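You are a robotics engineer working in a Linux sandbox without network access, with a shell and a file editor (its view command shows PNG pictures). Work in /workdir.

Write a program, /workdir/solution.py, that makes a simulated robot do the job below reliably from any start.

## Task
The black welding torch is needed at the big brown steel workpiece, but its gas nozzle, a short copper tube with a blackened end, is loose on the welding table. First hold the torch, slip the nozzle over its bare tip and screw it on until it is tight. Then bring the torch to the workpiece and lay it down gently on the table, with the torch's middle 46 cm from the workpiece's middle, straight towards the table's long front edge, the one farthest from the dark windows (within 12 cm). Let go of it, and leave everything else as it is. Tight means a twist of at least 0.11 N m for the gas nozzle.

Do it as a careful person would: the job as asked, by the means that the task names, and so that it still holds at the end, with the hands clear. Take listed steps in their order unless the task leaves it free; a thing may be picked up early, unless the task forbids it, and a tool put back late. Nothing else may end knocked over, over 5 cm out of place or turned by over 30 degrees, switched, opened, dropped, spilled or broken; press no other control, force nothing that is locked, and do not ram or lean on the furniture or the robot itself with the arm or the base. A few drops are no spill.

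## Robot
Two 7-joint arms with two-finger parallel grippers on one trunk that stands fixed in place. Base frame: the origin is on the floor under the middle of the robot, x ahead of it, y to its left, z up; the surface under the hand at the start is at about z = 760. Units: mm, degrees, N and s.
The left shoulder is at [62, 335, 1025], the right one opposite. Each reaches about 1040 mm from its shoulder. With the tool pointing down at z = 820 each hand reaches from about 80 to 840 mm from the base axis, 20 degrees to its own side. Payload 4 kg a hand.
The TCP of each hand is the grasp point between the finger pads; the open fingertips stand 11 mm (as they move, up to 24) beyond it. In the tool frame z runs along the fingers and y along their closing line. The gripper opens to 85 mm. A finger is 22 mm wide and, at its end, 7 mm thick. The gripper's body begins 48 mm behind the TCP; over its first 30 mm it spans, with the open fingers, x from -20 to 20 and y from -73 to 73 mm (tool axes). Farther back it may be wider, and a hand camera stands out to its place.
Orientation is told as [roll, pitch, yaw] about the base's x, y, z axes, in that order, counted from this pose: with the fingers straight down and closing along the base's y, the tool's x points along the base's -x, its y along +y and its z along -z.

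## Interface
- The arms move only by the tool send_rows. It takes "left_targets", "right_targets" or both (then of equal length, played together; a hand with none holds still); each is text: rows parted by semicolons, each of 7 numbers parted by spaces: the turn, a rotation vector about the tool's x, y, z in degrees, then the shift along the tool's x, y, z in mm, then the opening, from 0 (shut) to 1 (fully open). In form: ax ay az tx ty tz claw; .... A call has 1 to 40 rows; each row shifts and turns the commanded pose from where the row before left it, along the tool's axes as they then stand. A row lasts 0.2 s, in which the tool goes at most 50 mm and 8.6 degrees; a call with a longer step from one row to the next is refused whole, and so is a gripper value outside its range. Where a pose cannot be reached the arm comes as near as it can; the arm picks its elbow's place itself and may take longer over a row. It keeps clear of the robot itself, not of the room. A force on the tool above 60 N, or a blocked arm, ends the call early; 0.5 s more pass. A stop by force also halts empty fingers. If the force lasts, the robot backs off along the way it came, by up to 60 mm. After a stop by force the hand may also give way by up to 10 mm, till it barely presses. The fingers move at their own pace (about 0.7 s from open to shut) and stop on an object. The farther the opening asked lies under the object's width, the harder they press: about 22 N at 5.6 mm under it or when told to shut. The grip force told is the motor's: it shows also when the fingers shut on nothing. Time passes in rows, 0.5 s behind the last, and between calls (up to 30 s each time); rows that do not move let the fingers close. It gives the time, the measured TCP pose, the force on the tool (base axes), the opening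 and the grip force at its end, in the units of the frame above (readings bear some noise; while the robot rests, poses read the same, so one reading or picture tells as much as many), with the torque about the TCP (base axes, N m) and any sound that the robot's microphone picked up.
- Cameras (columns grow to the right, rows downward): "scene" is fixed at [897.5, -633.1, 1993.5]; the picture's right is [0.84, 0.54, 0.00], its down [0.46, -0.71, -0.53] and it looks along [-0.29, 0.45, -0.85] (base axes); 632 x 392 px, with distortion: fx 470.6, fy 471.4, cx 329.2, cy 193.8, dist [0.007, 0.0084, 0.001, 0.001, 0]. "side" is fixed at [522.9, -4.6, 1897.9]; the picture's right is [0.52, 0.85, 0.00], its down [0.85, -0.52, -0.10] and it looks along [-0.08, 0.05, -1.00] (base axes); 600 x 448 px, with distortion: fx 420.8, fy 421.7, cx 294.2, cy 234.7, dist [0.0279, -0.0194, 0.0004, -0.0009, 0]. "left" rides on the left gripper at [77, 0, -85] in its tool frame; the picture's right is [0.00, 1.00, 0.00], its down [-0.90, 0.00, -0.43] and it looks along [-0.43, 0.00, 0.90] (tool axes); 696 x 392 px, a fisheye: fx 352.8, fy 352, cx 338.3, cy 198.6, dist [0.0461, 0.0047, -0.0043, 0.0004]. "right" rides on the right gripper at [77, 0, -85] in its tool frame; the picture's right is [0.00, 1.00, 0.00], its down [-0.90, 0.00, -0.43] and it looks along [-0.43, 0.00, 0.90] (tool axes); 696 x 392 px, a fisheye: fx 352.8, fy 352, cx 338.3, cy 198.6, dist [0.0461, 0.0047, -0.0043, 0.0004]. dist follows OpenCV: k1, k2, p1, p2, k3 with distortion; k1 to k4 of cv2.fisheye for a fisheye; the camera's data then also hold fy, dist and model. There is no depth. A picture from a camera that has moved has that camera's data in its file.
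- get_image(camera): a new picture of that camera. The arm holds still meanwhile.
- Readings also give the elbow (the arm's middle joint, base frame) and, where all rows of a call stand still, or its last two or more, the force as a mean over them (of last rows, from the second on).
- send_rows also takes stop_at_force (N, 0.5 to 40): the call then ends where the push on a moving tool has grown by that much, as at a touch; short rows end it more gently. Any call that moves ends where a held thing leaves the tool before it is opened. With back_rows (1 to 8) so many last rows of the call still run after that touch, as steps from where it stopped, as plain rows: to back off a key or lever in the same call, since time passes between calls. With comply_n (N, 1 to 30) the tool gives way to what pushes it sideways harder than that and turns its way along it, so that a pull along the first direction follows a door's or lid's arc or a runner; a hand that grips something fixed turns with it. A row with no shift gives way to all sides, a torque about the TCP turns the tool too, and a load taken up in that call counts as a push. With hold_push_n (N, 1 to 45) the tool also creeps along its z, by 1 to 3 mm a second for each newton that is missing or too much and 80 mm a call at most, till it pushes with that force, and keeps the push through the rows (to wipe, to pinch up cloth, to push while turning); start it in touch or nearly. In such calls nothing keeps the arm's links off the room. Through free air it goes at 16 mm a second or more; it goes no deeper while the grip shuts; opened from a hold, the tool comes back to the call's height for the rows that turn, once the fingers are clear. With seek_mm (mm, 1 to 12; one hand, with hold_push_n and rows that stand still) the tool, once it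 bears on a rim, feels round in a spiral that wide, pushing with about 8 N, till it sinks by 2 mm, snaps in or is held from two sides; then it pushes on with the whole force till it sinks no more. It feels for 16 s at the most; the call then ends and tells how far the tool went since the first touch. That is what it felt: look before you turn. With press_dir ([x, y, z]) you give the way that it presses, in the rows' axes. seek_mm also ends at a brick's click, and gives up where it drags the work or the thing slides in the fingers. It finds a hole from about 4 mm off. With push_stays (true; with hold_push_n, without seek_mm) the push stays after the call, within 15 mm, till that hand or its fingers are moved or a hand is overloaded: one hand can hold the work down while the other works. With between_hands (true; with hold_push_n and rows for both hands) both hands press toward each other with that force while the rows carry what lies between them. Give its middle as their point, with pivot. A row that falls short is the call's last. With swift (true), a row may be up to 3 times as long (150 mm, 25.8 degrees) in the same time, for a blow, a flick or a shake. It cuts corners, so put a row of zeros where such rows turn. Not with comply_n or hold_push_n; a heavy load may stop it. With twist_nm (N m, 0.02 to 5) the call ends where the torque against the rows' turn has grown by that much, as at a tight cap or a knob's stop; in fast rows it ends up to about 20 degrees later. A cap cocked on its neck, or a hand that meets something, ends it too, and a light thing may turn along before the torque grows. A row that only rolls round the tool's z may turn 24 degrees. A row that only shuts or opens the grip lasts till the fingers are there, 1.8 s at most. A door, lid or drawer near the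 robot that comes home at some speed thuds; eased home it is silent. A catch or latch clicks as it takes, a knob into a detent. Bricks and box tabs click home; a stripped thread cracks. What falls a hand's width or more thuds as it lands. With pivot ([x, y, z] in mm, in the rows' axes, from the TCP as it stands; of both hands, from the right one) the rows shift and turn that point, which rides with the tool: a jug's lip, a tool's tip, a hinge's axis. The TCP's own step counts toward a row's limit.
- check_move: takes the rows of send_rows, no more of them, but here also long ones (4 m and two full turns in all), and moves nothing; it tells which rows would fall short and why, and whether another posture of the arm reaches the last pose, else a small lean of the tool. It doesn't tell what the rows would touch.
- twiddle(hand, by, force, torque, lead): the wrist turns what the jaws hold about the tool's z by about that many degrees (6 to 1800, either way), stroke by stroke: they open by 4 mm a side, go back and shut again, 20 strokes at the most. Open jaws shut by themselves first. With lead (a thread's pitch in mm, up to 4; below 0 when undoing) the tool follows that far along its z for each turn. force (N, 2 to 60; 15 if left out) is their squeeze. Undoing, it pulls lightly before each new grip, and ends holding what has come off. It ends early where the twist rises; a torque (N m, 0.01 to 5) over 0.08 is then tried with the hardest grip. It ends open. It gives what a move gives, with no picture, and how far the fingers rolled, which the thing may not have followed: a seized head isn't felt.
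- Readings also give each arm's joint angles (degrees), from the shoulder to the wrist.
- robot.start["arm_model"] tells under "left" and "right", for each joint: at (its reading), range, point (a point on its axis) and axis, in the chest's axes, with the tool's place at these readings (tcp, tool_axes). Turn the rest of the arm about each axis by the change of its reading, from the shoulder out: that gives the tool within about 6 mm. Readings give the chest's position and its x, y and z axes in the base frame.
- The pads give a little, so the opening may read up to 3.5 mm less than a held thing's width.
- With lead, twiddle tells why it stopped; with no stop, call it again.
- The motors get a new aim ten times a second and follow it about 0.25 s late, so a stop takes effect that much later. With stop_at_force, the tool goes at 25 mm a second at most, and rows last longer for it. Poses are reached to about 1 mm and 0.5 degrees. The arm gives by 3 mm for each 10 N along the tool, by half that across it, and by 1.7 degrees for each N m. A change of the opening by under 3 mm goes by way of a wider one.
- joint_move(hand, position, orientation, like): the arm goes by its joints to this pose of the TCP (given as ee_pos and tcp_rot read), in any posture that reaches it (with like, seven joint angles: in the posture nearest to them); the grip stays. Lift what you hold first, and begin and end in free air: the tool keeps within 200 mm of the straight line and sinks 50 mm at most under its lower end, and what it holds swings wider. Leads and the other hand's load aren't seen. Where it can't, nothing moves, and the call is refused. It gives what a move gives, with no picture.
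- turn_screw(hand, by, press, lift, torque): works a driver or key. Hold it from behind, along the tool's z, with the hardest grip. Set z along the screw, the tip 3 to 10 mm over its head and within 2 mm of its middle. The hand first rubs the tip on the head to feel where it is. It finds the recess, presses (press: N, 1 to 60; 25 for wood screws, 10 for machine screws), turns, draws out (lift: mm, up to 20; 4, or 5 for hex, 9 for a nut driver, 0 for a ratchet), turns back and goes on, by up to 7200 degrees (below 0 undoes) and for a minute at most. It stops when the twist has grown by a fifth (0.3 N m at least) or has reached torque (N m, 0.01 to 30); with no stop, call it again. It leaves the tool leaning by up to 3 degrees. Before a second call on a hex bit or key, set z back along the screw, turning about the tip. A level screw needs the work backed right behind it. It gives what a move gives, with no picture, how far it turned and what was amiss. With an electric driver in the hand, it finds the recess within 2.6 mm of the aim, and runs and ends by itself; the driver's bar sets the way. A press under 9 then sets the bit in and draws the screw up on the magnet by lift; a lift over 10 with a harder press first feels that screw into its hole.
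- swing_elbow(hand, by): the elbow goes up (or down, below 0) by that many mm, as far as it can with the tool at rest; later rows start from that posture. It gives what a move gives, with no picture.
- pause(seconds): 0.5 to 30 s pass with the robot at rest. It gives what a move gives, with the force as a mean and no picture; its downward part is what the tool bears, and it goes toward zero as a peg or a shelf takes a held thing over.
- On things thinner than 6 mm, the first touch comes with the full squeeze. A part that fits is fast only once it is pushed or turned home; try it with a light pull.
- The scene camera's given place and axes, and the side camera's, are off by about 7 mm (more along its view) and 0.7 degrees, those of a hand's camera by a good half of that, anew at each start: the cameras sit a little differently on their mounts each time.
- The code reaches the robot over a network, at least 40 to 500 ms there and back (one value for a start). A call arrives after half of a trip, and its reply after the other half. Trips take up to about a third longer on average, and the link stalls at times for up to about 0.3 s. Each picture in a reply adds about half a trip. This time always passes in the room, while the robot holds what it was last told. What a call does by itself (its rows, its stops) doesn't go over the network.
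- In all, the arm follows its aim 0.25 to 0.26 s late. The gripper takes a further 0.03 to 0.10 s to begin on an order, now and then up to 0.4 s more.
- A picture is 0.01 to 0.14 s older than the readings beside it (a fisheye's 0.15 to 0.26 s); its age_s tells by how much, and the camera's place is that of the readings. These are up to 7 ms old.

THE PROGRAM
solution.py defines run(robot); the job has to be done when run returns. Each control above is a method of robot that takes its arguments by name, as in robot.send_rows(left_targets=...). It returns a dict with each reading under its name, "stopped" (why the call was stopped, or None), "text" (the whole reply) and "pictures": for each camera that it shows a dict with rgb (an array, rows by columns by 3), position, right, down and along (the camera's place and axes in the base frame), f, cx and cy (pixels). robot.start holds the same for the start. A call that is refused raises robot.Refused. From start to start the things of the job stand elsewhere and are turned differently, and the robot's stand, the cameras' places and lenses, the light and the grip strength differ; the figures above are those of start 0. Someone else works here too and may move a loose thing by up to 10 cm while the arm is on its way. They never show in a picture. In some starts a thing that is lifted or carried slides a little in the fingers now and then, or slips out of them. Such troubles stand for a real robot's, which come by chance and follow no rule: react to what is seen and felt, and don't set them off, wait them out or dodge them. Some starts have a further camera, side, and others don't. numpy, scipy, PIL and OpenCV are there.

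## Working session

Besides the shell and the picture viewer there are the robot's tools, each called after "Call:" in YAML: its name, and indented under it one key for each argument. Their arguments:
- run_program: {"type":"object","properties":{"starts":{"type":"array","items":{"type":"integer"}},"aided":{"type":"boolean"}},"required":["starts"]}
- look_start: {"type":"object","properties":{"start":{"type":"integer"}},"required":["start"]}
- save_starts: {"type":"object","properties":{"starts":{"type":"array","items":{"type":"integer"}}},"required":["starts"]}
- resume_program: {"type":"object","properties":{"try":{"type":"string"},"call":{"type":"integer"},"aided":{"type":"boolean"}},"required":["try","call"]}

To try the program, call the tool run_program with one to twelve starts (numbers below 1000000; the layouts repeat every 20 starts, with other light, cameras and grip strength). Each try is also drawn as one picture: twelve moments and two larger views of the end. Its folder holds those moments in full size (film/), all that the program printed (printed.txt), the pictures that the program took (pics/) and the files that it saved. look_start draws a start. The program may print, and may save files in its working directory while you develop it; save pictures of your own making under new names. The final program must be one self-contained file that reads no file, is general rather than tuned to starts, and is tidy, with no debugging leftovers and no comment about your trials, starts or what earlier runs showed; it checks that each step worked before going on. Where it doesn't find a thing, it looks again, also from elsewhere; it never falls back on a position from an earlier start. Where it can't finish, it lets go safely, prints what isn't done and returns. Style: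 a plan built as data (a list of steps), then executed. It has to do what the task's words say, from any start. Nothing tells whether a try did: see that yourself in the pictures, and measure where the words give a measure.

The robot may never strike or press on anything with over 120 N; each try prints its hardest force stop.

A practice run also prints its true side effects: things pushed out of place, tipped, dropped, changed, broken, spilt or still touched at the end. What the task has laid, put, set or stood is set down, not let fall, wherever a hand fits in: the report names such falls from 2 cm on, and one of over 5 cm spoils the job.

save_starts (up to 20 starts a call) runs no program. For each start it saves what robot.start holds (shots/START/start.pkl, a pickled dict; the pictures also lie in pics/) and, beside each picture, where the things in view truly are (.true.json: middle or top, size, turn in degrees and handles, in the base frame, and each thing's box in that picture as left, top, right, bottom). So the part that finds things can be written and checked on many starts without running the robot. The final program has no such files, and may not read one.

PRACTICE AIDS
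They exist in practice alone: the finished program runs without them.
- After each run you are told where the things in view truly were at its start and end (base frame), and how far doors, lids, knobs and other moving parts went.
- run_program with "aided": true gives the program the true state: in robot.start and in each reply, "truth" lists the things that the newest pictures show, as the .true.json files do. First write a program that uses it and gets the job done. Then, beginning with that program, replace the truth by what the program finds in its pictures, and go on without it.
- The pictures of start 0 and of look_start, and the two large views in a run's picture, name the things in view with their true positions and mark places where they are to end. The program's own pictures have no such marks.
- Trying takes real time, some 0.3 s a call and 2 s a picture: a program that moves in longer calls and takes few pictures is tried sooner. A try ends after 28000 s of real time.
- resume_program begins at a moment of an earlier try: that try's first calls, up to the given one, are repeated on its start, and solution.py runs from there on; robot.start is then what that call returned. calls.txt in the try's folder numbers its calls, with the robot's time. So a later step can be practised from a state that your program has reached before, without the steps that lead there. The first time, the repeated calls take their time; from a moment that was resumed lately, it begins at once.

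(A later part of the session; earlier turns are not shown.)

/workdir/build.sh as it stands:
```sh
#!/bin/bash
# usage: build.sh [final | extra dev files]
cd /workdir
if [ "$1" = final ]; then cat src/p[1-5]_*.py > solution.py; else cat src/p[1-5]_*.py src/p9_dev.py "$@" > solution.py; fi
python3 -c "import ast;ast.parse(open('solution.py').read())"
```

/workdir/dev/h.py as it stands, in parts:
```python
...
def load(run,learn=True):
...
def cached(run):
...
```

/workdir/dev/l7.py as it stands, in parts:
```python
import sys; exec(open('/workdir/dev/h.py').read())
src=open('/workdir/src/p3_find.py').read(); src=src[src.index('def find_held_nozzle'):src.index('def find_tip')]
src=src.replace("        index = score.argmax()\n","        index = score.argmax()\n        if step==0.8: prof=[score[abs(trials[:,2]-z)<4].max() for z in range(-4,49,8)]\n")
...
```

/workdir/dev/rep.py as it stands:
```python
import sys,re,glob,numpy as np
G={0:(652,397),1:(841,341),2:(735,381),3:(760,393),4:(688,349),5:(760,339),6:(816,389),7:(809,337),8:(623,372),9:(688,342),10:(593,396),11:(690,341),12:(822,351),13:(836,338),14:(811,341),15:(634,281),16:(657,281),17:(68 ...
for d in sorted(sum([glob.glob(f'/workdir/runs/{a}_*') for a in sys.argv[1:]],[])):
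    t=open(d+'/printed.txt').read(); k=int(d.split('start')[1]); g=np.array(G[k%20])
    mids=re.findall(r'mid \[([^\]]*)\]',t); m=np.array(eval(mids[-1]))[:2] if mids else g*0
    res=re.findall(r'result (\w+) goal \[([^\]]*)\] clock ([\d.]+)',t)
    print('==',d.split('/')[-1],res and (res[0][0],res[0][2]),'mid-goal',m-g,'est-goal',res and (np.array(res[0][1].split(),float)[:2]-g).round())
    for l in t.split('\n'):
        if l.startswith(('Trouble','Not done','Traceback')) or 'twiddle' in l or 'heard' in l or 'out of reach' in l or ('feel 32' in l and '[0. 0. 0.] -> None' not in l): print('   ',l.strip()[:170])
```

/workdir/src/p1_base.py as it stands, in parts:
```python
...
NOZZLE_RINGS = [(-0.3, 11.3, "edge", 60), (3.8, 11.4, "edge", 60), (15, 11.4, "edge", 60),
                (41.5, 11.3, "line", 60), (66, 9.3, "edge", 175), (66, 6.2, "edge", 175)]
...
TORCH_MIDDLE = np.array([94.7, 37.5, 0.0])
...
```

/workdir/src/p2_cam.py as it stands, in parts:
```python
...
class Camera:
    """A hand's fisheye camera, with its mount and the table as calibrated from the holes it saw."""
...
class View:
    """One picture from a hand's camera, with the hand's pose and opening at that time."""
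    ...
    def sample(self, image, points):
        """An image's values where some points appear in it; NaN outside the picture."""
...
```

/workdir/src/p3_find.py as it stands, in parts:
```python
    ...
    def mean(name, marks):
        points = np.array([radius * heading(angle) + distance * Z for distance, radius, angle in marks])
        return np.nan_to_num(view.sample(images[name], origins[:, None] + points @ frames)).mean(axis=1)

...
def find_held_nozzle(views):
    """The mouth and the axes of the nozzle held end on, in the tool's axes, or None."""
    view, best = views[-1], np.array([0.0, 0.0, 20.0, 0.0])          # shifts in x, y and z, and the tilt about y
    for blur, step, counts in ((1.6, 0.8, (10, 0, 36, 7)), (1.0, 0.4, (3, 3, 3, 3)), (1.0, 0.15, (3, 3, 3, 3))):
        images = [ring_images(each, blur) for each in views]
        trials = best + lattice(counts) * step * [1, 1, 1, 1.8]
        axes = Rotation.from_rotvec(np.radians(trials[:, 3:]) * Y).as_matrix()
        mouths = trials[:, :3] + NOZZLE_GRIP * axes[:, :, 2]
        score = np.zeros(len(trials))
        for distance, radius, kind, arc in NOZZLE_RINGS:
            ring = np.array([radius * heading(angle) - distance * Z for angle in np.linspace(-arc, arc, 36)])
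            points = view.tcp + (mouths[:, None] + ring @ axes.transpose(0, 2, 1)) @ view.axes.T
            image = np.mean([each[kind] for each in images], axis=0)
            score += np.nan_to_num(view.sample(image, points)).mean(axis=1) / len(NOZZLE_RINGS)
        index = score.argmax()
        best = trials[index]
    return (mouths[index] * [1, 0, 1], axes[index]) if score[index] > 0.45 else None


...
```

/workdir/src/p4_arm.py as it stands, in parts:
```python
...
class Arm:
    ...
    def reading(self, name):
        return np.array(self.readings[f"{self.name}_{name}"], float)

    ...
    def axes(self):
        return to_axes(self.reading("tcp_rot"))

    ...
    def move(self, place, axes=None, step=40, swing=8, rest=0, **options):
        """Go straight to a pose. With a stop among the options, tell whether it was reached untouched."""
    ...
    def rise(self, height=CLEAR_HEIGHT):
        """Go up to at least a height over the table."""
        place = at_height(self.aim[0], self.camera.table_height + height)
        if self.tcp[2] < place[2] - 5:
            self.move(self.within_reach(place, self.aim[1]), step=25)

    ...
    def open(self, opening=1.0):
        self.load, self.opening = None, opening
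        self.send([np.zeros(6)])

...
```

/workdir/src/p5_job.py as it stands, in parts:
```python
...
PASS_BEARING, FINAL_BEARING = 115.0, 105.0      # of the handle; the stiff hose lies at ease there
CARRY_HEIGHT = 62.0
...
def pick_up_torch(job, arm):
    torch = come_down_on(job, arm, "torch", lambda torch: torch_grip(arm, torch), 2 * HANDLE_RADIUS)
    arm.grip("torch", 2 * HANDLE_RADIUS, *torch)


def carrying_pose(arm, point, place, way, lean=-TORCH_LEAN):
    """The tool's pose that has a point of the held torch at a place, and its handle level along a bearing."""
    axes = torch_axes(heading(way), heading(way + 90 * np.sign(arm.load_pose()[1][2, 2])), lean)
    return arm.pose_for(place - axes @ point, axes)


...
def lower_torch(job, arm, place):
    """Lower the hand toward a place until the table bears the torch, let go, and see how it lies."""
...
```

```bash
cd /workdir; python3 dev/rep.py 040
```

```text
== 040_start23 ('True', '242.5') mid-goal [ 12. -37.] est-goal [ 9. 16.]
    # 72 173.0 twiddle left ['fingers rolled: 325.0', 'strokes: 4', 'stopped: the twist at the wrist rose to the torque asked for'] [469.4, -31.5, 961.9] [0.3, 0.4, -0.5]
== 040_start26 ('True', '259.5') mid-goal [-24.   4.] est-goal [5. 4.]
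    # 70 186.5 twiddle left ['fingers rolled: 325.0', 'strokes: 4', 'stopped: the twist at the wrist rose to the torque asked for'] [472.7, -31.4, 958.7] [0.0, 1.2, -0.9]
== 040_start28 ('True', '866.5') mid-goal [-2.  8.] est-goal [-5. 11.]
    Trouble: the nozzle does not seat on the thread
    Trouble: the nozzle does not seat on the thread
    Trouble: the nozzle did not go over the tip
    Trouble: the nozzle did not go over the tip
    Trouble: the nozzle does not seat on the thread
    # 345 799.0 twiddle left ['fingers rolled: 338.0', 'strokes: 4', 'stopped: the twist at the wrist rose to the torque asked for'] [469.3, -30.7, 959.2] [0.7, -0.3, -0.1]
== 040_start30 ('True', '262.1') mid-goal [22.  9.] est-goal [25. 27.]
    # feel 32.0 25.0 [0. 0. 0.] -> 30.7 [-0.18  0.96 -0.21]
    # feel 32.0 25.0 [1.2 0.  0. ] -> 30.7 [-0.06  0.93  0.17]
    # feel 32.0 25.0 [ 0.6   0.07 -1.04] -> None [-0.03  0.09 -0.11]
    # 78 191.7 twiddle left ['fingers rolled: 324.0', 'strokes: 4', 'stopped: the twist at the wrist rose to the torque asked for'] [473.9, -32.5, 955.4] [-0.3, -0.1, 0.2]
== 040_start32 ('True', '338.8') mid-goal [-33.   5.] est-goal [-2.  2.]
    Trouble: the nozzle slipped out of the left hand
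    Trouble: the nozzle slipped out of the left hand
    # 108 269.9 twiddle left ['fingers rolled: 339.0', 'strokes: 4', 'stopped: the twist at the wrist rose to the torque asked for'] [470.9, -32.4, 959.8] [0.1, 0.4, 0.3]
== 040_start35 ('True', '266.2') mid-goal [-21. -90.] est-goal [-16.  -3.]
    # 69 170.2 twiddle left ['fingers rolled: 324.0', 'strokes: 4', 'stopped: the twist at the wrist rose to the torque asked for'] [470.4, -30.4, 963.3] [0.4, -0.2, -0.7]
```

```bash
cd /workdir && sed -n 86,112p runs/040_start35/log.txt | cut -c1-135; echo; grep -v "# pic" runs/040_start28/printed.txt | cut -c1-200 | sed -n 14,120p
```

```text
86 211.5 send_rows left p[584.4, 22.5, 783.1] r[0.0, 0.0, 119.2] F[0.5, 0.0, 0.2] T[0.01, 0.01, 0.0] w69.2,85.6 J[29.3, 55.2, -1.8, 68.
87 212.7 send_rows left p[584.9, 21.8, 783.3] r[0.1, 0.0, 119.2] F[-0.3, -0.01, 0.13] T[0.12, 0.02, 0.08] w37.1,85.6 J[29.4, 55.3, -1.9
88 213.8 send_rows left p[585.4, 21.4, 821.3] r[0.1, 0.3, 119.6] F[0.3, -1.4, -10.6] T[-0.25, -0.08, 0.23] w37.1,85.6 J[29.2, 52.3, -2.
89 217.3 send_rows left p[601.7, 86.8, 834.7] r[0.1, 0.5, 105.5] F[0.5, -6.6, -9.6] T[-0.15, -0.06, 0.29] w37.1,85.6 J[20.7, 49.6, -6.3
90 223.5 send_rows left p[604.6, 224.4, 835.9] r[0.2, 0.4, 105.0] F[-0.3, -8.7, -10.4] T[-0.15, -0.03, 0.18] w37.1,85.6 J[6.4, 45.1, -7
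91 224.5 send_rows left p[604.7, 193.9, 835.6] r[0.0, -0.2, 105.6] F[0.6, -4.6, -10.9] T[-0.17, -0.06, 0.32] w37.1,85.6 J[10.2, 45.9, -
92 227.7 send_rows left p[602.8, 190.8, 787.5] r[-0.7, -1.4, 105.8] F[0.2, -4.3, -5.2] T[0.49, -0.06, 0.33] w37.1,85.6 J[11.9, 49.7, -5
93 230.2 send_rows left p[603.0, 189.1, 789.2] r[-0.9, -1.0, 106.2] F[0.1, -1.33, -1.59] T[-0.01, 0.01, -0.02] w85.1,85.6 J[12.0, 49.4,
94 231.8 send_rows left p[601.9, 193.4, 906.8] r[0.0, -0.4, 105.2] F[0.1, 0.7, -0.4] T[-0.02, -0.01, -0.02] w85.1,85.6 J[9.9, 40.9, -8.
95 232.9 pause left p[601.9, 193.5, 906.7] r[0.0, -0.5, 105.2] F[-0.05, -0.23, 0.23] T[-0.02, 0.0, -0.02] w85.1,85.6 J[9.9, 40.9, -8.0,
96 232.9 get_image left p[601.9, 193.5, 906.7] r[0.0, -0.5, 105.2] F[-0.3, 0.2, -0.3] T[-0.02, 0.0, -0.02] w85.1,85.6 J[9.9, 40.9, -8.0
97 236.7 joint_move left p[635.9, 65.9, 923.5] r[-0.1, 0.0, 116.2] F[0.1, -0.1, 0.2] T[0.0, -0.01, -0.02] w85.1,85.6 J[24.3, 50.5, -0.5
98 237.8 pause left p[635.7, 65.8, 923.2] r[0.0, 0.0, 116.2] F[0.24, -0.05, 0.11] T[0.0, -0.02, 0.02] w85.1,85.6 J[24.3, 50.5, -0.5, 50
99 237.8 get_image left p[635.7, 65.8, 923.2] r[0.0, 0.0, 116.2] F[-0.2, -0.1, -0.3] T[0.0, -0.02, 0.02] w85.1,85.6 J[24.3, 50.5, -0.5,
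100 241.5 send_rows left p[618.5, 100.2, 837.9] r[0.0, 0.0, 115.7] F[-0.4, -0.1, -0.2] T[-0.01, 0.02, -0.03] w85.1,85.6 J[21.7, 50.6, -
101 242.6 pause left p[618.6, 100.2, 838.1] r[0.0, 0.0, 115.7] F[-0.09, 0.2, 0.11] T[0.05, 0.01, 0.0] w85.1,85.6 J[21.7, 50.6, -1.2, 66
102 242.6 get_image left p[618.6, 100.2, 838.1] r[0.0, 0.0, 115.7] F[0.5, -0.6, 0.0] T[0.05, 0.01, 0.0] w85.1,85.6 J[21.7, 50.6, -1.2, 
103 248.1 send_rows left p[618.2, 100.4, 783.8] r[0.0, 0.0, 115.7] F[0.6, -0.2, -0.4] T[-0.02, 0.03, 0.0] w69.2,85.6 J[21.6, 54.6, -1.3
104 249.8 send_rows left p[618.0, 99.9, 784.2] r[0.0, 0.0, 115.8] F[0.03, -0.12, -0.06] T[0.26, 0.11, 0.07] w37.8,85.6 J[21.6, 54.5, -1
105 250.8 send_rows left p[615.6, 97.2, 817.4] r[0.4, 0.2, 115.6] F[-1.0, -4.7, -10.3] T[-0.18, -0.11, -0.01] w37.8,85.6 J[21.5, 51.9, 
106 256.6 send_rows left p[601.0, 221.8, 834.1] r[0.2, 0.4, 105.2] F[1.0, -9.4, -10.9] T[-0.14, -0.04, 0.1] w37.1,85.6 J[8.5, 44.6, -4.
107 257.7 send_rows left p[603.5, 190.1, 837.1] r[0.1, 0.0, 105.8] F[-1.0, -3.3, -9.4] T[-0.16, -0.13, 0.23] w37.1,85.6 J[12.2, 45.6, -
108 261.1 send_rows left p[604.6, 188.8, 789.3] r[-0.5, -1.0, 106.0] F[0.7, -3.4, -5.0] T[0.53, -0.08, 0.35] w37.1,85.6 J[13.4, 49.6, -
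109 263.5 send_rows left p[603.3, 187.2, 788.6] r[-0.5, -1.0, 106.6] F[-0.29, -1.0, -0.95] T[0.0, -0.01, 0.08] w85.2,85.6 J[13.6, 49.6,
110 265.1 send_rows left p[604.1, 191.7, 911.5] r[-0.3, -0.4, 105.3] F[-1.1, 0.3, 0.5] T[0.0, 0.0, 0.02] w85.2,85.6 J[11.8, 40.6, -4.9,
111 266.2 pause left p[604.2, 191.7, 911.7] r[-0.3, -0.4, 105.3] F[0.18, -0.11, 0.27] T[0.0, -0.02, -0.01] w85.2,85.6 J[11.8, 40.6, -4.
112 266.2 get_image left p[604.2, 191.7, 911.7] r[-0.3, -0.4, 105.3] F[-0.1, -0.3, -0.4] T[0.0, -0.02, -0.01] w85.2,85.6 J[11.8, 40.6, 

   # find_torch (([ 567.31, -286.42,  778.41]), (-134.6), 'bend', (-1.0))
   # find_torch (([ 566.59, -285.68,  778.41]), (-134.8), 'bend', (-1.0))
Step: slip the nozzle over the tip
   # call 29 clock 71.7
   # find_tip (([470.79, -77.1 , 959.08]), ([-0.02,  1.  ,  0.09]))
   # find_tip (([470.96, -76.4 , 958.61]), ([-0.01,  1.  ,  0.09]))
   # find_tip (([470.72, -77.28, 958.65]), ([-0.01,  1.  ,  0.08]))
   # find_held_nozzle (([-4.  ,  0.  , 51.25]), ([0.07, 0.  , 1.  ]))
   # feel 32.0 25.0 [0. 0. 0.] -> None [ 0.45  0.24 -0.04]
   # 52 108.8 send_rows left ["stopped in row 5 (left hand): touch [462.8, -8.9, 966.5] [-0.3, -0.3, -2.0]
   # feel 18.1 -5.0 [0. 0. 0.] -> 15.5 [-0.45  1.77 -0.53]
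Trouble: the nozzle does not seat on the thread
   # find_torch (([ 568.38, -292.21,  778.74]), (-139.4), 'bend', (-1.0))
Step: take the nozzle
   # call 68 clock 160.1
   # find_nozzle (([570.36,  75.78, 793.27]), ([0., 0., 1.]))
   # find_nozzle (([570.07,  75.24, 793.25]), ([0., 0., 1.]))
Step: hold the torch
   # call 78 clock 177.2
   # find_torch (([ 568.99, -291.61,  778.75]), (-139.6), 'bend', (-1.0))
   # find_torch (([ 568.96, -291.44,  778.75]), (-139.6), 'bend', (-1.0))
Step: slip the nozzle over the tip
   # call 88 clock 199.8
   # find_tip (([468.27, -76.98, 957.52]), ([-0.02,  1.  ,  0.08]))
   # find_tip (([468.23, -76.63, 957.24]), ([-0.01,  1.  ,  0.09]))
   # find_tip (([468.02, -77.32, 957.32]), ([-0.01,  1.  ,  0.08]))
   # find_held_nozzle (([-6.13,  0.  , 49.77]), ([0.06, 0.  , 1.  ]))
   # feel 32.0 25.0 [0. 0. 0.] -> None [ 0.87  0.18 -0.63]
   # 111 238.0 send_rows left ["stopped in row 4 (left hand): touch [458.3, -7.7, 965.8] [0.7, -0.4, -0.2]
   # feel 20.9 -5.0 [0. 0. 0.] -> 17.0 [-0.59  2.56  0.31]
Trouble: the nozzle does not seat on the thread
   # find_torch (([ 570.26, -298.05,  778.76]), (-144.0), 'bend', (-1.0))
Step: take the nozzle
   # call 128 clock 290.7
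   # find_nozzle (([570.38,  77.25, 793.26]), ([0., 0., 1.]))
   # find_nozzle (([570.85,  76.94, 793.25]), ([0., 0., 1.]))
Step: hold the torch
   # call 138 clock 307.7
   # find_torch (([ 571.09, -297.48,  778.75]), (-144.1), 'bend', (-1.0))
   # find_torch (([ 570.63, -297.31,  778.75]), (-144.3), 'bend', (-1.0))
Step: slip the nozzle over the tip
   # call 148 clock 330.5
   # find_tip (([467.08, -76.16, 956.86]), ([-0.02,  1.  ,  0.08]))
   # find_tip (([467.25, -75.2 , 956.44]), ([-0.02,  1.  ,  0.08]))
   # find_tip (([467.1 , -75.59, 956.53]), ([-0.02,  1.  ,  0.07]))
   # find_held_nozzle (([-5.1 ,  0.  , 51.29]), ([0.09, 0.  , 1.  ]))
   # 163 357.4 send_rows left ["stopped in row 16 (left hand): touch [456.8, 25.8, 966.6] [0.0, -0.6, -0.3]
Trouble: the nozzle did not go over the tip
   # find_torch (([ 572.37, -301.91,  778.82]), (-147.1), 'bend', (-1.0))
Step: take the nozzle
   # call 176 clock 405.0
   # find_nozzle (([572.89,  74.73, 793.33]), ([0., 0., 1.]))
   # find_nozzle (([572.41,  74.48, 793.32]), ([0., 0., 1.]))
Step: hold the torch
   # call 186 clock 423.0
   # find_torch (([ 573.34, -301.4 ,  778.82]), (-147.1), 'bend', (-1.0))
   # find_torch (([ 573.11, -301.16,  778.82]), (-147.4), 'bend', (-1.0))
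Step: slip the nozzle over the tip
   # call 196 clock 445.3
   # find_tip (([467.73, -76.31, 958.55]), ([-0.03,  1.  ,  0.08]))
   # find_tip (([467.66, -75.92, 958.4 ]), ([-0.02,  1.  ,  0.08]))
   # find_tip (([467.52, -76.22, 958.54]), ([-0.02,  1.  ,  0.08]))
   # find_held_nozzle (([-4.29,  0.  , 52.41]), ([0.08, 0.  , 1.  ]))
   # 211 472.1 send_rows left ["stopped in row 15 (left hand): touch [456.9, 27.5, 969.7] [-0.3, -0.2, -0.2]
Trouble: the nozzle did not go over the tip
   # find_torch (([ 572.92, -304.98,  778.83]), (-150.3), 'bend', (-1.0))
Step: take the nozzle
   # call 224 clock 519.8
   # find_nozzle (([570.56,  73.39, 793.34]), ([0., 0., 1.]))
   # find_nozzle (([570.28,  73.16, 793.34]), ([0., 0., 1.]))
Step: hold the torch
   # call 234 clock 538.6
   # find_torch (([ 573.52, -304.4 ,  778.84]), (-150.4), 'bend', (-1.0))
   # find_torch (([ 573.29, -304.38,  778.84]), (-150.5), 'bend', (-1.0))
Step: slip the nozzle over the tip
   # call 244 clock 562.1
   # find_tip (([468.53, -75.93, 958.5 ]), ([-0.02,  1.  ,  0.09]))
   # find_tip (([468.74, -74.79, 958.21]), ([-0.02,  1.  ,  0.09]))
   # find_tip (([468.7 , -75.12, 958.41]), ([-0.01,  1.  ,  0.08]))
   # find_held_nozzle (([-4.53,  0.  , 48.81]), ([0.05, 0.  , 1.  ]))
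   # feel 32.0 25.0 [0. 0. 0.] -> None [0.32 0.06 0.04]
   # 267 600.5 send_rows left ["stopped in row 3 (left hand): touch [461.4, -4.1, 966.6] [-0.5, -0.2, 0.6]
   # feel 23.0 -5.0 [0. 0. 0.] -> 19.1 [-1.06  2.84 -0.31]
Trouble: the nozzle does not seat on the thread
   # find_torch (([ 573.86, -309.56,  778.87]), (-154.0), 'bend', (-1.0))
Step: take the nozzle
   # call 284 clock 652.9
   # find_nozzle (([570.49,  77.98, 793.38]), ([0., 0., 1.]))
   # find_nozzle (([570.03,  77.66, 793.37]), ([0., 0., 1.]))
Step: hold the torch
   # call 294 clock 672.2
   # find_torch (([ 574.63, -309.01,  778.87]), (-154.1), 'bend', (-1.0))
   # find_torch (([ 574.38, -308.8 ,  778.87]), (-154.1), 'bend', (-1.0))
Step: slip the nozzle over the tip
   # call 304 clock 694.8
   # find_tip (([469.28, -77.41, 957.37]), ([-0.02,  1.  ,  0.08]))
   # find_tip (([469.49, -76.43, 957.26]), ([-0.01,  1.  ,  0.08]))
   # find_tip (([469.3 , -76.7 , 957.27]), ([-0.01,  1.  ,  0.08]))
   # find_held_nozzle (([ 0.87,  0.  , 43.25]), ([0.01, 0.  , 1.  ]))
   # feel 32.0 25.0 [0. 0. 0.] -> None [ 0.09 -0.25 -0.1 ]
   # feel 8.2 -5.0 [0. 0. 0.] -> 1.7 [-0.89  1.91 -0.76]
   # feel 2.3 9.0 [0. 0. 0.] -> 6.2 [ 1.32 -4.12 -1.18]
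Step: screw the nozzle tight
   # call 343 clock 759.2
   # 345 799.0 twiddle left ['fingers rolled: 338.0', 'strokes: 4', 'stopped: the twist at the wrist rose to the torque asked for'] [469.3, -30.7, 959.2] [0.7, -0.3, -0.1]
Step: pass the torch to the left hand
   # call 347 clock 801.9
```

View /workdir/runs/040_start35/film.png

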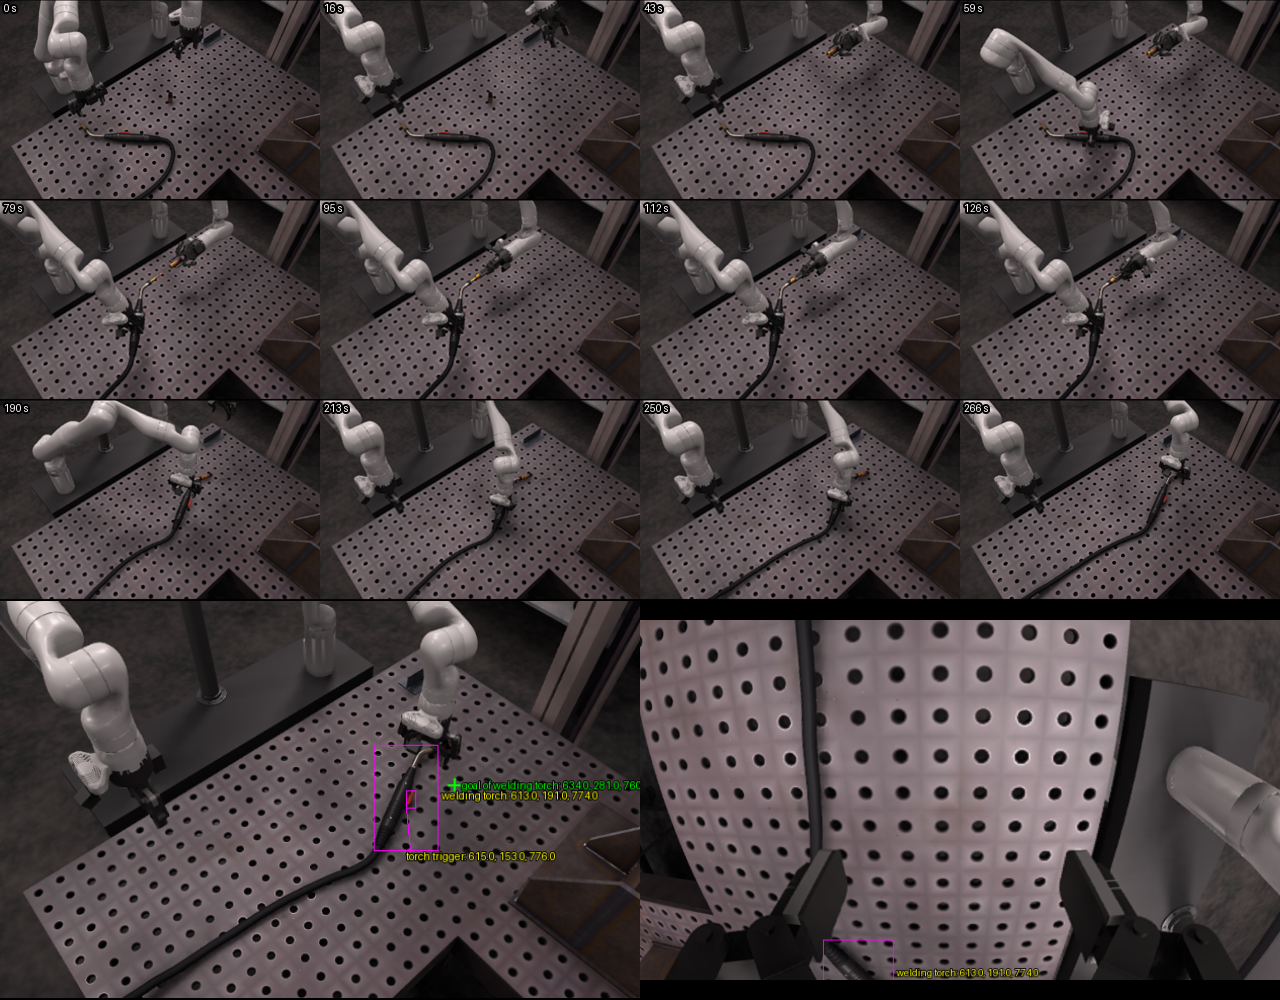

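```bash
cd /workdir && grep "noz in left\|find_held\|Trouble" runs/040_start28/printed.txt | sed 's/G \[\[.*noz \[/noz [/; s/torch in right.*//' | cut -c1-150; sed -n 16,56p runs/040_start28/log.txt | cut -c1-140
```

```text
   # pic 22 55.3 right noz [471.0, 185.0, 981.0] 90 noz in left [ 1.77 -0.05  7.8 ]
   # pic 25 59.1 right noz [471.0, 185.0, 981.0] 90 noz in left [ 1.77 -0.05  7.8 ]
   # pic 32 74.0 left noz [468.0, 94.0, 977.0] 84 noz in left [ 1.3  -0.14  8.27] 
   # pic 35 78.5 left noz [471.0, 92.0, 974.0] 84 noz in left [ 1.66 -0.23  7.88] 
   # pic 38 83.1 left noz [467.0, 80.0, 972.0] 85 noz in left [1.18 0.08 7.28] 
   # pic 41 87.5 left noz [469.0, 80.0, 973.0] 85 noz in left [1.37 0.06 8.08] 
   # find_held_nozzle (([-4.  ,  0.  , 51.25]), ([0.07, 0.  , 1.  ]))
Trouble: the nozzle does not seat on the thread
   # pic 62 129.4 right noz [461.0, 81.0, 975.0] 84 noz in left [ 1.43 -0.42  7.48]
   # pic 81 184.1 right noz [469.0, 185.0, 979.0] 90 noz in left [-2.02 -0.2   8.31]
   # pic 84 187.2 right noz [469.0, 185.0, 979.0] 90 noz in left [-2.02 -0.2   8.31]
   # pic 91 202.0 left noz [462.0, 93.0, 975.0] 85 noz in left [-1.83  0.12  8.33] 
   # pic 94 206.8 left noz [462.0, 92.0, 977.0] 85 noz in left [-2.02 -0.08  8.07] 
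   # pic 97 211.6 left noz [466.0, 78.0, 973.0] 85 noz in left [-1.96 -0.59  8.5 ] 
   # pic 100 216.1 left noz [468.0, 80.0, 971.0] 85 noz in left [-1.35 -0.11  8.27] 
   # find_held_nozzle (([-6.13,  0.  , 49.77]), ([0.06, 0.  , 1.  ]))
Trouble: the nozzle does not seat on the thread
   # pic 122 259.9 right noz [461.0, 81.0, 973.0] 84 noz in left [-1.99 -0.18  7.95]
   # pic 141 314.4 right noz [470.0, 186.0, 980.0] 90 noz in left [-0.33 -0.07  6.6 ]
   # pic 144 318.1 right noz [470.0, 186.0, 980.0] 90 noz in left [-0.33 -0.07  6.7 ]
   # pic 151 332.8 left noz [459.0, 94.0, 974.0] 84 noz in left [ 0.04 -0.36  6.97] 
   # pic 154 337.9 left noz [461.0, 94.0, 973.0] 84 noz in left [0.74 0.46 7.39] 
   # pic 157 342.6 left noz [464.0, 81.0, 968.0] 86 noz in left [0.16 0.5  7.36] 
   # pic 160 346.9 left noz [465.0, 82.0, 969.0] 86 noz in left [-0.39  0.26  6.86] 
   # find_held_nozzle (([-5.1 ,  0.  , 51.29]), ([0.09, 0.  , 1.  ]))
Trouble: the nozzle did not go over the tip
   # pic 170 374.6 right noz [456.0, 120.0, 973.0] 84 noz in left [0.16 0.46 7.08]
   # pic 189 429.7 right noz [471.0, 185.0, 981.0] 90 noz in left [ 0.73 -0.59  8.2 ]
   # pic 192 433.1 right noz [471.0, 185.0, 981.0] 90 noz in left [ 0.8  -0.37  8.  ]
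   # pic 199 447.5 left noz [462.0, 94.0, 975.0] 84 noz in left [0.48 0.   8.52] 
   # pic 202 452.6 left noz [463.0, 93.0, 975.0] 84 noz in left [0.57 0.03 8.19] 
   # pic 205 457.3 left noz [463.0, 80.0, 970.0] 85 noz in left [1.18 0.01 8.18] 
   # pic 208 461.4 left noz [464.0, 80.0, 971.0] 85 noz in left [0.78 0.25 8.62] 
   # find_held_nozzle (([-4.29,  0.  , 52.41]), ([0.08, 0.  , 1.  ]))
Trouble: the nozzle did not go over the tip
   # pic 218 489.5 right noz [454.0, 119.0, 978.0] 84 noz in left [ 1.06 -0.37  8.63]
   # pic 237 545.1 right noz [469.0, 184.0, 980.0] 90 noz in left [-1.    0.27  9.  ]
   # pic 240 548.8 right noz [469.0, 184.0, 980.0] 90 noz in left [-1.    0.27  8.9 ]
   # pic 247 564.3 left noz [460.0, 93.0, 973.0] 84 noz in left [-1.41 -0.63  9.39] 
   # pic 250 569.4 left noz [461.0, 92.0, 978.0] 84 noz in left [-1.48  0.21  9.5 ] 
   # pic 253 574.3 left noz [467.0, 80.0, 973.0] 85 noz in left [-1.78  0.11  8.96] 
   # pic 256 578.5 left noz [467.0, 81.0, 972.0] 85 noz in left [-1.13  0.04  8.99] 
   # find_held_nozzle (([-4.53,  0.  , 48.81]), ([0.05, 0.  , 1.  ]))
Trouble: the nozzle does not seat on the thread
   # pic 278 622.2 right noz [462.0, 81.0, 974.0] 84 noz in left [-1.57 -0.65  9.87]
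   # pic 297 678.3 right noz [471.0, 183.0, 981.0] 90 noz in left [ 1.27 -0.27  9.8 ]
   # pic 300 682.4 right noz [471.0, 183.0, 981.0] 90 noz in left [ 1.27 -0.27  9.8 ]
   # pic 307 697.0 left noz [465.0, 92.0, 975.0] 84 noz in left [0.71 0.1  9.  ] 
   # pic 310 703.0 left noz [465.0, 92.0, 974.0] 85 noz in left [ 1.2  -0.47  9.57] 
   # pic 313 707.8 left noz [466.0, 77.0, 970.0] 86 noz in left [1.29 0.32 9.71] 
   # pic 316 712.2 left noz [467.0, 78.0, 971.0] 85 noz in left [ 1.12 -0.32  9.66] 
   # find_held_nozzle (([ 0.87,  0.  , 43.25]), ([0.01, 0.  , 1.  ]))
16 38.9 send_rows left p[497.7, -28.9, 800.4] r[0.3, 0.1, 90.2] F[-0.7, -0.6, -0.1] T[0.02, 0.01, -0.01] w55.0,85.1 J[17.6, 57.2, -43.5, 77.
17 40.0 send_rows left p[497.6, -28.9, 800.9] r[0.3, 0.1, 90.2] F[0.29, -0.19, 0.1] T[0.01, 0.01, -0.01] w22.7,85.1 J[17.6, 57.2, -43.5, 77.
18 41.6 send_rows left p[497.0, -29.9, 911.0] r[0.3, 0.1, 90.2] F[0.7, -0.2, -0.6] T[-0.01, -0.01, -0.02] w22.7,85.1 J[16.9, 49.8, -47.9, 70
19 48.1 joint_move left p[469.7, 193.2, 979.7] r[89.8, 45.0, -180.0] F[-0.2, 0.0, -0.1] T[0.01, 0.01, -0.01] w22.7,85.1 J[-26.4, 53.6, -4.9,
20 54.2 joint_move right p[581.3, -271.3, 922.9] r[-0.1, 0.1, -134.3] F[0.3, 0.4, -0.3] T[0.03, -0.03, 0.03] w22.7,85.1 J[-18.4, 43.2, -46.1
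21 55.3 pause left p[469.7, 192.8, 979.8] r[89.8, 45.1, 180.0] F[0.05, 0.11, -0.49] T[0.01, 0.01, 0.01] w22.7,85.1 J[-26.3, 53.6, -5.0, 106.
22 55.3 get_image right p[581.2, -271.7, 923.0] r[-0.1, 0.1, -134.4] F[0.2, 0.6, 1.1] T[0.0, -0.02, 0.01] w22.7,85.1 J[-18.5, 43.2, -46.1, 7
23 58.0 send_rows right p[554.1, -296.9, 838.1] r[-0.2, 0.1, -134.4] F[0.3, 0.1, 0.2] T[-0.01, -0.02, 0.0] w22.7,85.1 J[-21.2, 46.0, -42.2, 
24 59.1 pause left p[469.7, 192.8, 979.8] r[89.8, 45.1, 180.0] F[-0.02, 0.19, -0.59] T[0.01, 0.01, -0.01] w22.7,85.1 J[-26.3, 53.6, -5.0, 10
25 59.1 get_image right p[554.2, -297.0, 838.8] r[-0.1, 0.1, -134.4] F[-0.1, 0.4, 0.5] T[-0.01, 0.01, 0.03] w22.7,85.1 J[-21.2, 45.9, -42.2,
26 64.0 send_rows right p[554.4, -299.5, 782.3] r[0.1, -0.2, -134.5] F[-0.1, -0.2, 0.1] T[-0.01, 0.0, -0.02] w22.7,69.0 J[-19.0, 50.5, -37.9
27 65.1 send_rows right p[554.1, -298.5, 782.9] r[0.0, -0.2, -134.4] F[-1.69, 0.56, 1.29] T[0.04, -0.07, -0.04] w22.7,36.8 J[-19.0, 50.5, -3
28 67.3 send_rows right p[554.6, -298.9, 959.4] r[-0.3, -0.4, -135.0] F[-0.8, -1.7, -8.9] T[0.01, 0.21, -0.29] w22.7,36.8 J[-22.9, 37.5, -46
29 71.7 send_rows right p[609.2, -262.0, 960.2] r[-20.0, 0.5, 135.8] F[0.1, -1.3, -8.3] T[-0.11, -0.12, 0.09] w22.7,36.8 J[-21.1, 31.5, -31.
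30 72.9 send_rows left p[466.7, 102.3, 976.8] r[82.3, 44.5, 175.2] F[0.5, 1.0, -0.8] T[-0.02, 0.0, 0.01] w22.7,36.8 J[-17.2, 48.7, -8.3, 113
31 74.0 pause left p[466.9, 102.3, 977.0] r[82.1, 44.5, 175.0] F[-0.03, 0.04, -0.63] T[0.01, 0.01, 0.0] w22.7,36.8 J[-17.1, 48.7, -8.2, 113.
32 74.0 get_image left p[466.9, 102.3, 977.0] r[82.1, 44.5, 175.0] F[-0.1, 0.4, -1.2] T[0.01, 0.01, 0.0] w22.7,36.8 J[-17.1, 48.7, -8.2, 113
33 77.4 send_rows left p[469.7, 99.7, 975.8] r[82.1, -44.6, -173.9] F[0.1, 0.1, -0.8] T[0.0, 0.0, 0.0] w22.7,36.8 J[-12.2, 48.5, -1.7, 113.2
34 78.5 pause left p[469.9, 99.7, 976.1] r[82.1, -44.5, -173.8] F[-0.06, 0.15, -0.81] T[0.01, 0.01, 0.0] w22.7,36.8 J[-12.2, 48.4, -1.7, 113
35 78.5 get_image left p[469.9, 99.7, 976.1] r[82.1, -44.5, -173.8] F[0.8, -0.1, -0.6] T[0.01, 0.01, 0.0] w22.7,36.8 J[-12.2, 48.4, -1.7, 11
36 82.0 send_rows left p[467.5, 87.0, 973.6] r[-83.1, -44.8, -3.6] F[0.9, -0.1, -0.5] T[0.02, 0.02, -0.01] w22.7,36.8 J[-6.8, 48.8, 3.8, 114
37 83.1 pause left p[467.6, 87.2, 973.5] r[-83.2, -44.8, -3.4] F[0.07, -0.1, -0.52] T[-0.03, 0.02, 0.03] w22.7,36.8 J[-6.9, 48.9, 3.7, 114.9
38 83.1 get_image left p[467.6, 87.2, 973.5] r[-83.2, -44.8, -3.4] F[0.5, 0.2, -1.0] T[-0.03, 0.02, 0.03] w22.7,36.8 J[-6.9, 48.9, 3.7, 114.
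39 86.5 send_rows left p[470.1, 88.0, 973.2] r[-84.6, 20.0, 2.6] F[0.7, -0.3, -1.3] T[0.0, -0.04, -0.02] w22.7,36.8 J[-5.2, 49.0, 6.0, 113.9
40 87.5 pause left p[470.2, 88.1, 973.3] r[-84.6, 19.9, 2.6] F[-0.16, -0.04, -0.69] T[0.0, -0.01, 0.01] w22.7,36.8 J[-5.3, 49.0, 6.0, 113.9,
41 87.5 get_image left p[470.2, 88.1, 973.3] r[-84.6, 19.9, 2.6] F[-1.3, -0.1, -0.1] T[0.0, -0.01, 0.01] w22.7,36.8 J[-5.3, 49.0, 6.0, 113.9
42 92.6 send_rows left p[461.9, 57.9, 971.8] r[-83.7, 19.6, 6.6] F[-0.1, 0.5, -0.5] T[0.0, 0.04, -0.02] w22.7,36.8 J[-1.4, 47.3, 5.6, 120.1,
43 93.8 pause left p[462.1, 57.9, 971.9] r[-83.7, 19.6, 6.6] F[0.26, -0.09, -0.57] T[0.02, 0.01, -0.01] w22.7,36.8 J[-1.4, 47.3, 5.6, 120.0,
44 98.3 send_rows left p[462.4, 8.2, 968.4] r[-83.7, 19.5, 6.7] F[1.3, -0.1, -1.8] T[0.0, 0.0, 0.06] w22.7,36.8 J[3.9, 47.7, 2.5, 120.2, -95
45 99.1 send_rows left p[461.6, 7.0, 968.2] r[-83.7, 19.6, 6.7] F[0.7, 1.2, -0.2] T[0.01, -0.02, 0.01] w22.7,36.8 J[4.0, 47.8, 2.4, 120.2, -
46 100.4 send_rows left p[462.9, 5.2, 968.7] r[-83.7, 19.5, 6.6] F[0.79, 0.48, -1.06] T[0.02, 0.0, 0.02] w22.7,36.8 J[4.2, 47.7, 2.2, 120.0,
47 101.8 send_rows left p[462.6, 3.7, 968.2] r[-83.7, 19.5, 6.7] F[0.87, 0.37, -1.05] T[0.03, 0.01, -0.02] w22.7,36.8 J[4.3, 47.8, 2.2, 120.
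48 103.2 send_rows left p[463.1, 2.5, 968.0] r[-83.7, 19.6, 6.6] F[0.36, 0.44, -0.83] T[0.04, 0.0, -0.02] w22.7,36.8 J[4.4, 47.9, 2.1, 119.9
49 104.5 send_rows left p[462.7, 1.3, 967.9] r[-83.7, 19.5, 6.7] F[0.6, 0.44, -0.48] T[0.01, 0.01, 0.0] w22.7,36.8 J[4.6, 47.9, 2.0, 120.0, 
50 105.9 send_rows left p[462.9, -0.1, 967.4] r[-83.7, 19.5, 6.7] F[0.52, 0.37, -0.43] T[0.0, 0.01, 0.03] w22.7,36.8 J[4.7, 47.9, 1.9, 120.0
51 107.2 send_rows left p[463.1, -1.1, 967.4] r[-83.2, 19.6, 6.9] F[0.71, 0.15, -0.61] T[-0.02, -0.03, 0.02] w22.7,36.8 J[5.0, 47.5, 2.0, 11
52 108.8 send_rows left p[462.8, -8.9, 966.5] r[-83.2, 19.6, 6.8] F[-0.3, -0.3, -2.0] T[-0.01, 0.0, -0.01] w22.7,36.8 J[5.8, 47.6, 1.5, 119.
53 110.2 send_rows left p[462.9, -8.0, 966.4] r[-83.7, 19.6, 6.7] F[0.43, -0.11, -1.08] T[0.02, 0.0, -0.02] w22.7,36.8 J[5.5, 48.1, 1.3, 119
54 111.6 send_rows left p[462.6, -10.3, 967.3] r[-83.7, 19.6, 6.7] F[0.16, 0.89, -1.16] T[0.03, 0.02, -0.04] w22.7,36.8 J[5.8, 47.9, 1.2, 11
55 112.9 send_rows left p[462.9, -10.8, 966.9] r[-83.6, 19.6, 6.7] F[-0.19, 1.68, -1.1] T[0.04, 0.0, -0.01] w22.7,36.8 J[5.8, 48.0, 1.2, 119
56 118.5 send_rows left p[462.0, 89.0, 974.8] r[-83.7, 19.6, 6.7] F[-0.6, 0.3, -1.5] T[0.05, -0.02, 0.03] w22.7,36.8 J[-5.7, 46.9, 6.1, 119.
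```

```bash
cd /workdir && cat dev/l6.py; python3 dev/l6.py 040_start28 35 38 41 160 208 316
```

```text
exec(open('/workdir/dev/h.py').read())
from PIL import Image
V=cached(sys.argv[1]); ims=[]
for n in map(int,sys.argv[2:]):
    ims.append(cv2.resize(gam(V[n].rgb)[90:392,190:490],None,fx=1.5,fy=1.5,interpolation=cv2.INTER_CUBIC))
Image.fromarray(mont(ims,3)).save('/workdir/dev/a.png')
```

View /workdir/dev/a.png

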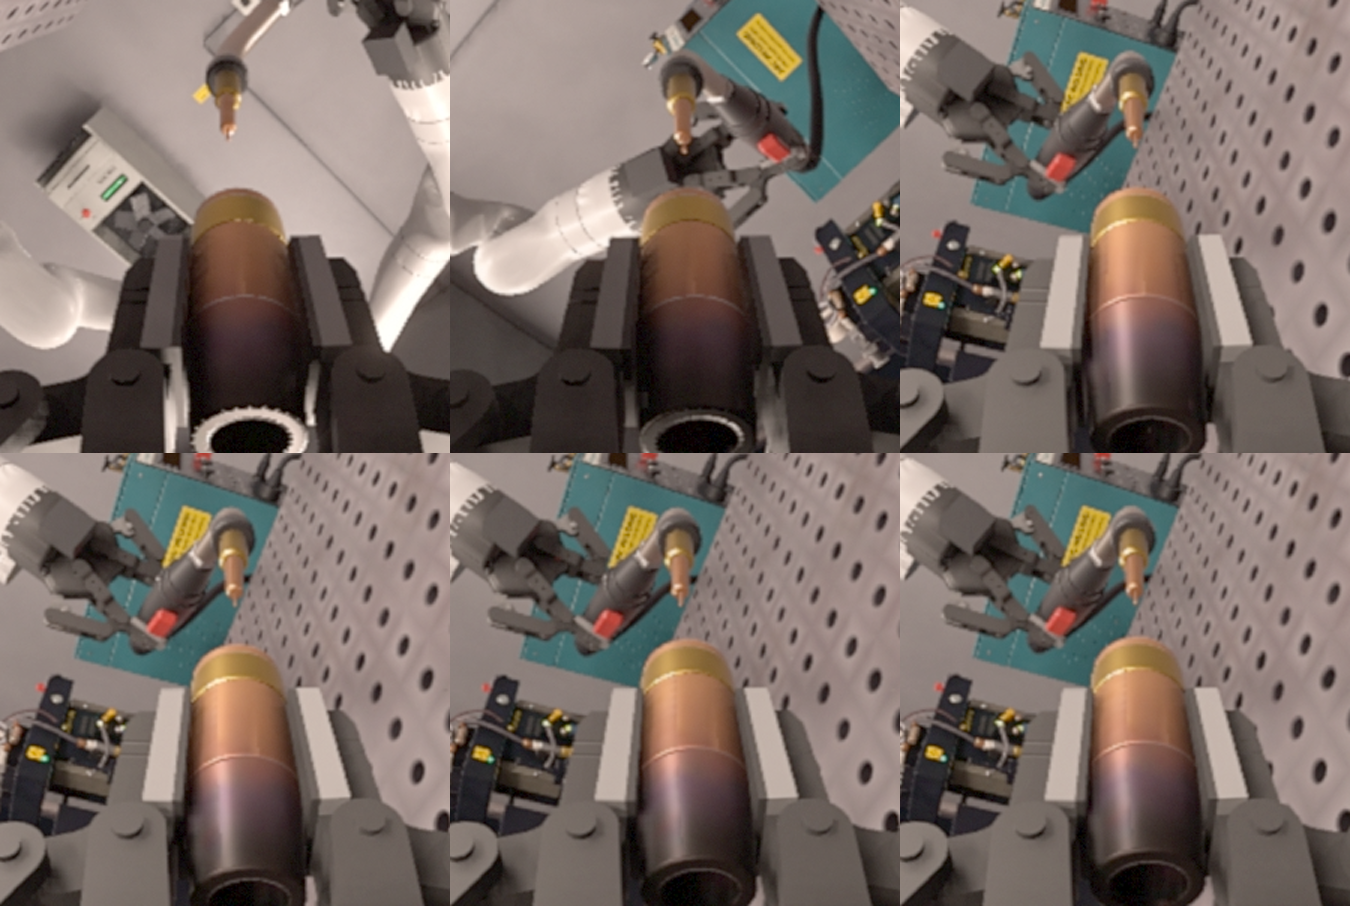

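```bash
cd /workdir && cat > dev/l8.py <<'E'
import sys; exec(open('/workdir/dev/h.py').read())
out=[]
for run in sys.argv[1:]:
    V=cached(run); L=[]
    for n,v in V.items():
        if isinstance(n,str) or v.cam!='left' or v.width>30 or v.axes[2,2]<-0.5: continue
        L.append((n,v))
    for i in range(0,len(L)-3,4):
        vs=[v for n,v in L[i:i+4]]
        T=np.array([v.axes.T@(np.array(v.truth['gas nozzle']['centre'])-v.tcp) for v in vs if 'gas nozzle' in v.truth])
        c=vs[0].camera; cam={k:x for k,x in c.__dict__.items() if k not in('sightings','guide')}
        out.append(dict(run=run,n=L[i+3][0],true=T.mean(0),cam=cam,views=[(np.uint8(v.rgb),v.tcp,v.axes,v.width) for v in vs]))
    print(run,len(out),flush=True)
pickle.dump(out,open('/tmp/held_%s.pkl'%sys.argv[1],'wb'))
E
(timeout 570 python3 dev/l8.py 040_start28 040_start23 040_start26 040_start30 034_start2 034_start5 & timeout 570 python3 dev/l8.py 040_start32 040_start35 037_start0 037_start1 037_start13; wait)
cat > dev/l9.py <<'E'
import sys; exec(open('/workdir/dev/h.py').read())
if len(sys.argv)>1: exec(open(sys.argv[1]).read())
E=[]
for f in sorted(glob.glob('/tmp/held_*.pkl')):
    for d in pickle.load(open(f,'rb')):
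        c=Camera.__new__(Camera); c.__dict__.update(d['cam']); vs=[View(c,*v) for v in d['views']]
        r=find_held_nozzle(vs[1:])
        if r is None: print(d['run'],d['n'],None); continue
        m,A=r; e=m-33*A[:,2]-d['true']; E.append(e)
        print(d['run'],d['n'],'true',d['true'],'err',e,'tilt',round(np.degrees(A[0,2]),1),flush=True)
print('mean',np.mean(E,0),'sd',np.std(E,0))
E
python3 - <<'E'
s=open('/workdir/src/p3_find.py').read()
a="            score += np.nan_to_num(view.sample(image, points)).mean(axis=1) / len(NOZZLE_RINGS)\n"
b="""            seen = view.sample(image, points)
            score += np.nansum(seen, axis=1) / np.maximum(np.isfinite(seen).sum(axis=1), 12) / len(NOZZLE_RINGS)
"""
assert a in s; open('/workdir/src/p3_find.py','w').write(s.replace(a,b))
E
python3 dev/l9.py
```

```text
040_start28 6
040_start23 7
040_start26 8
040_start32 1
040_start30 9
034_start2 10
034_start5 11
040_start35 2
037_start0 3
037_start1 5
037_start13 6
040_start28 41 true [ 1.38 -0.06  7.88] err [-0.48  0.06  0.17] tilt 0.0
040_start28 100 true [-1.79 -0.17  8.29] err [-0.29  0.17  0.06] tilt 0.2
040_start28 160 true [0.14 0.21 7.14] err [-0.33 -0.21  0.31] tilt 0.4
040_start28 208 true [0.75 0.07 8.38] err [ 0.03 -0.07  0.07] tilt 0.3
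040_start28 256 true [-1.45 -0.07  9.21] err [-0.08  0.07  0.44] tilt -0.2
040_start28 316 true [ 1.08 -0.09  9.48] err [ 0.27  0.09 -0.18] tilt 0.0
040_start23 41 true [-1.22 -0.01  9.34] err [ 0.42  0.01 -0.29] tilt 0.0
040_start26 41 true [-0.2  -0.07  7.62] err [ 0.48  0.07 -0.12] tilt 0.3
040_start30 41 true [ 1.21 -0.02  9.45] err [ 0.52  0.02 -0.2 ] tilt 0.3
034_start2 54 true [-0.16  0.02  8.31] err [ 0.04 -0.02  0.24] tilt 0.3
034_start5 41 true [-1.13  0.36  7.89] err [ 0.48 -0.36 -0.44] tilt 0.0
040_start32 84 true [-2.87  0.12  8.14] err [-0.39 -0.12 -0.5 ] tilt 1.7
040_start35 41 true [0.39 0.38 8.89] err [ 0.29 -0.38 -0.34] tilt 0.3
037_start0 41 true [ 0.45 -0.28  9.02] err [ 0.27  0.28 -0.27] tilt 0.2
037_start1 41 true [-3.31 -0.87 49.12] err [-0.44  0.87  0.98] tilt 0.7
037_start1 143 true [-1.2  -0.04 10.28] err [-0.43  0.04  0.11] tilt 2.6
037_start13 72 true [ 0.58 -0.01  7.86] err [0.11 0.01 0.44] tilt 0.3
mean [0.03 0.03 0.03] sd [0.35 0.27 0.37]
```

```bash
cd /workdir && ls runs/040_start35/*.pkl && cat > /tmp/r.py <<'E'

RESUME=('040_start35',78)
def experiment(job):
    left = job.left
    pick_up_torch(job, left); left.rise(CARRY_HEIGHT)
    place, axes = carrying_pose(left, TORCH_MIDDLE, job.goal + CARRY_HEIGHT * Z, FINAL_BEARING)
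    def go(y):
        p = place.copy(); p[1] = y
        left.move(p, axes, step=15, swing=5, rest=3)
        print('   y', y, left.tcp, left.reading('mean force'), left.reading('ft_torque'))
    for y in list(range(40, 341, 20)) + list(range(320, 79, -20)) + list(range(100, 201, 20)): go(y)
    for far, y in ((290, 190), (250, 215), (270, 235)):
        go(far); go(y); p = place.copy(); p[1] = y
        lower_torch(job, left, p)
        print('   RELEASED far', far, 'at', y - 15, 'lies', job.seen['torch'].origin)
        pick_up_torch(job, left); left.rise(CARRY_HEIGHT)
        place, axes = carrying_pose(left, TORCH_MIDDLE, job.goal + CARRY_HEIGHT * Z, FINAL_BEARING)
E
./build.sh /tmp/r.py
```

```text
runs/040_start35/shots.pkl
runs/040_start35/state_0.pkl
runs/040_start35/state_19.pkl
runs/040_start35/state_29.pkl
runs/040_start35/state_67.pkl
runs/040_start35/state_71.pkl
runs/040_start35/state_78.pkl
runs/040_start35/state_9.pkl
runs/040_start35/state_96.pkl
```

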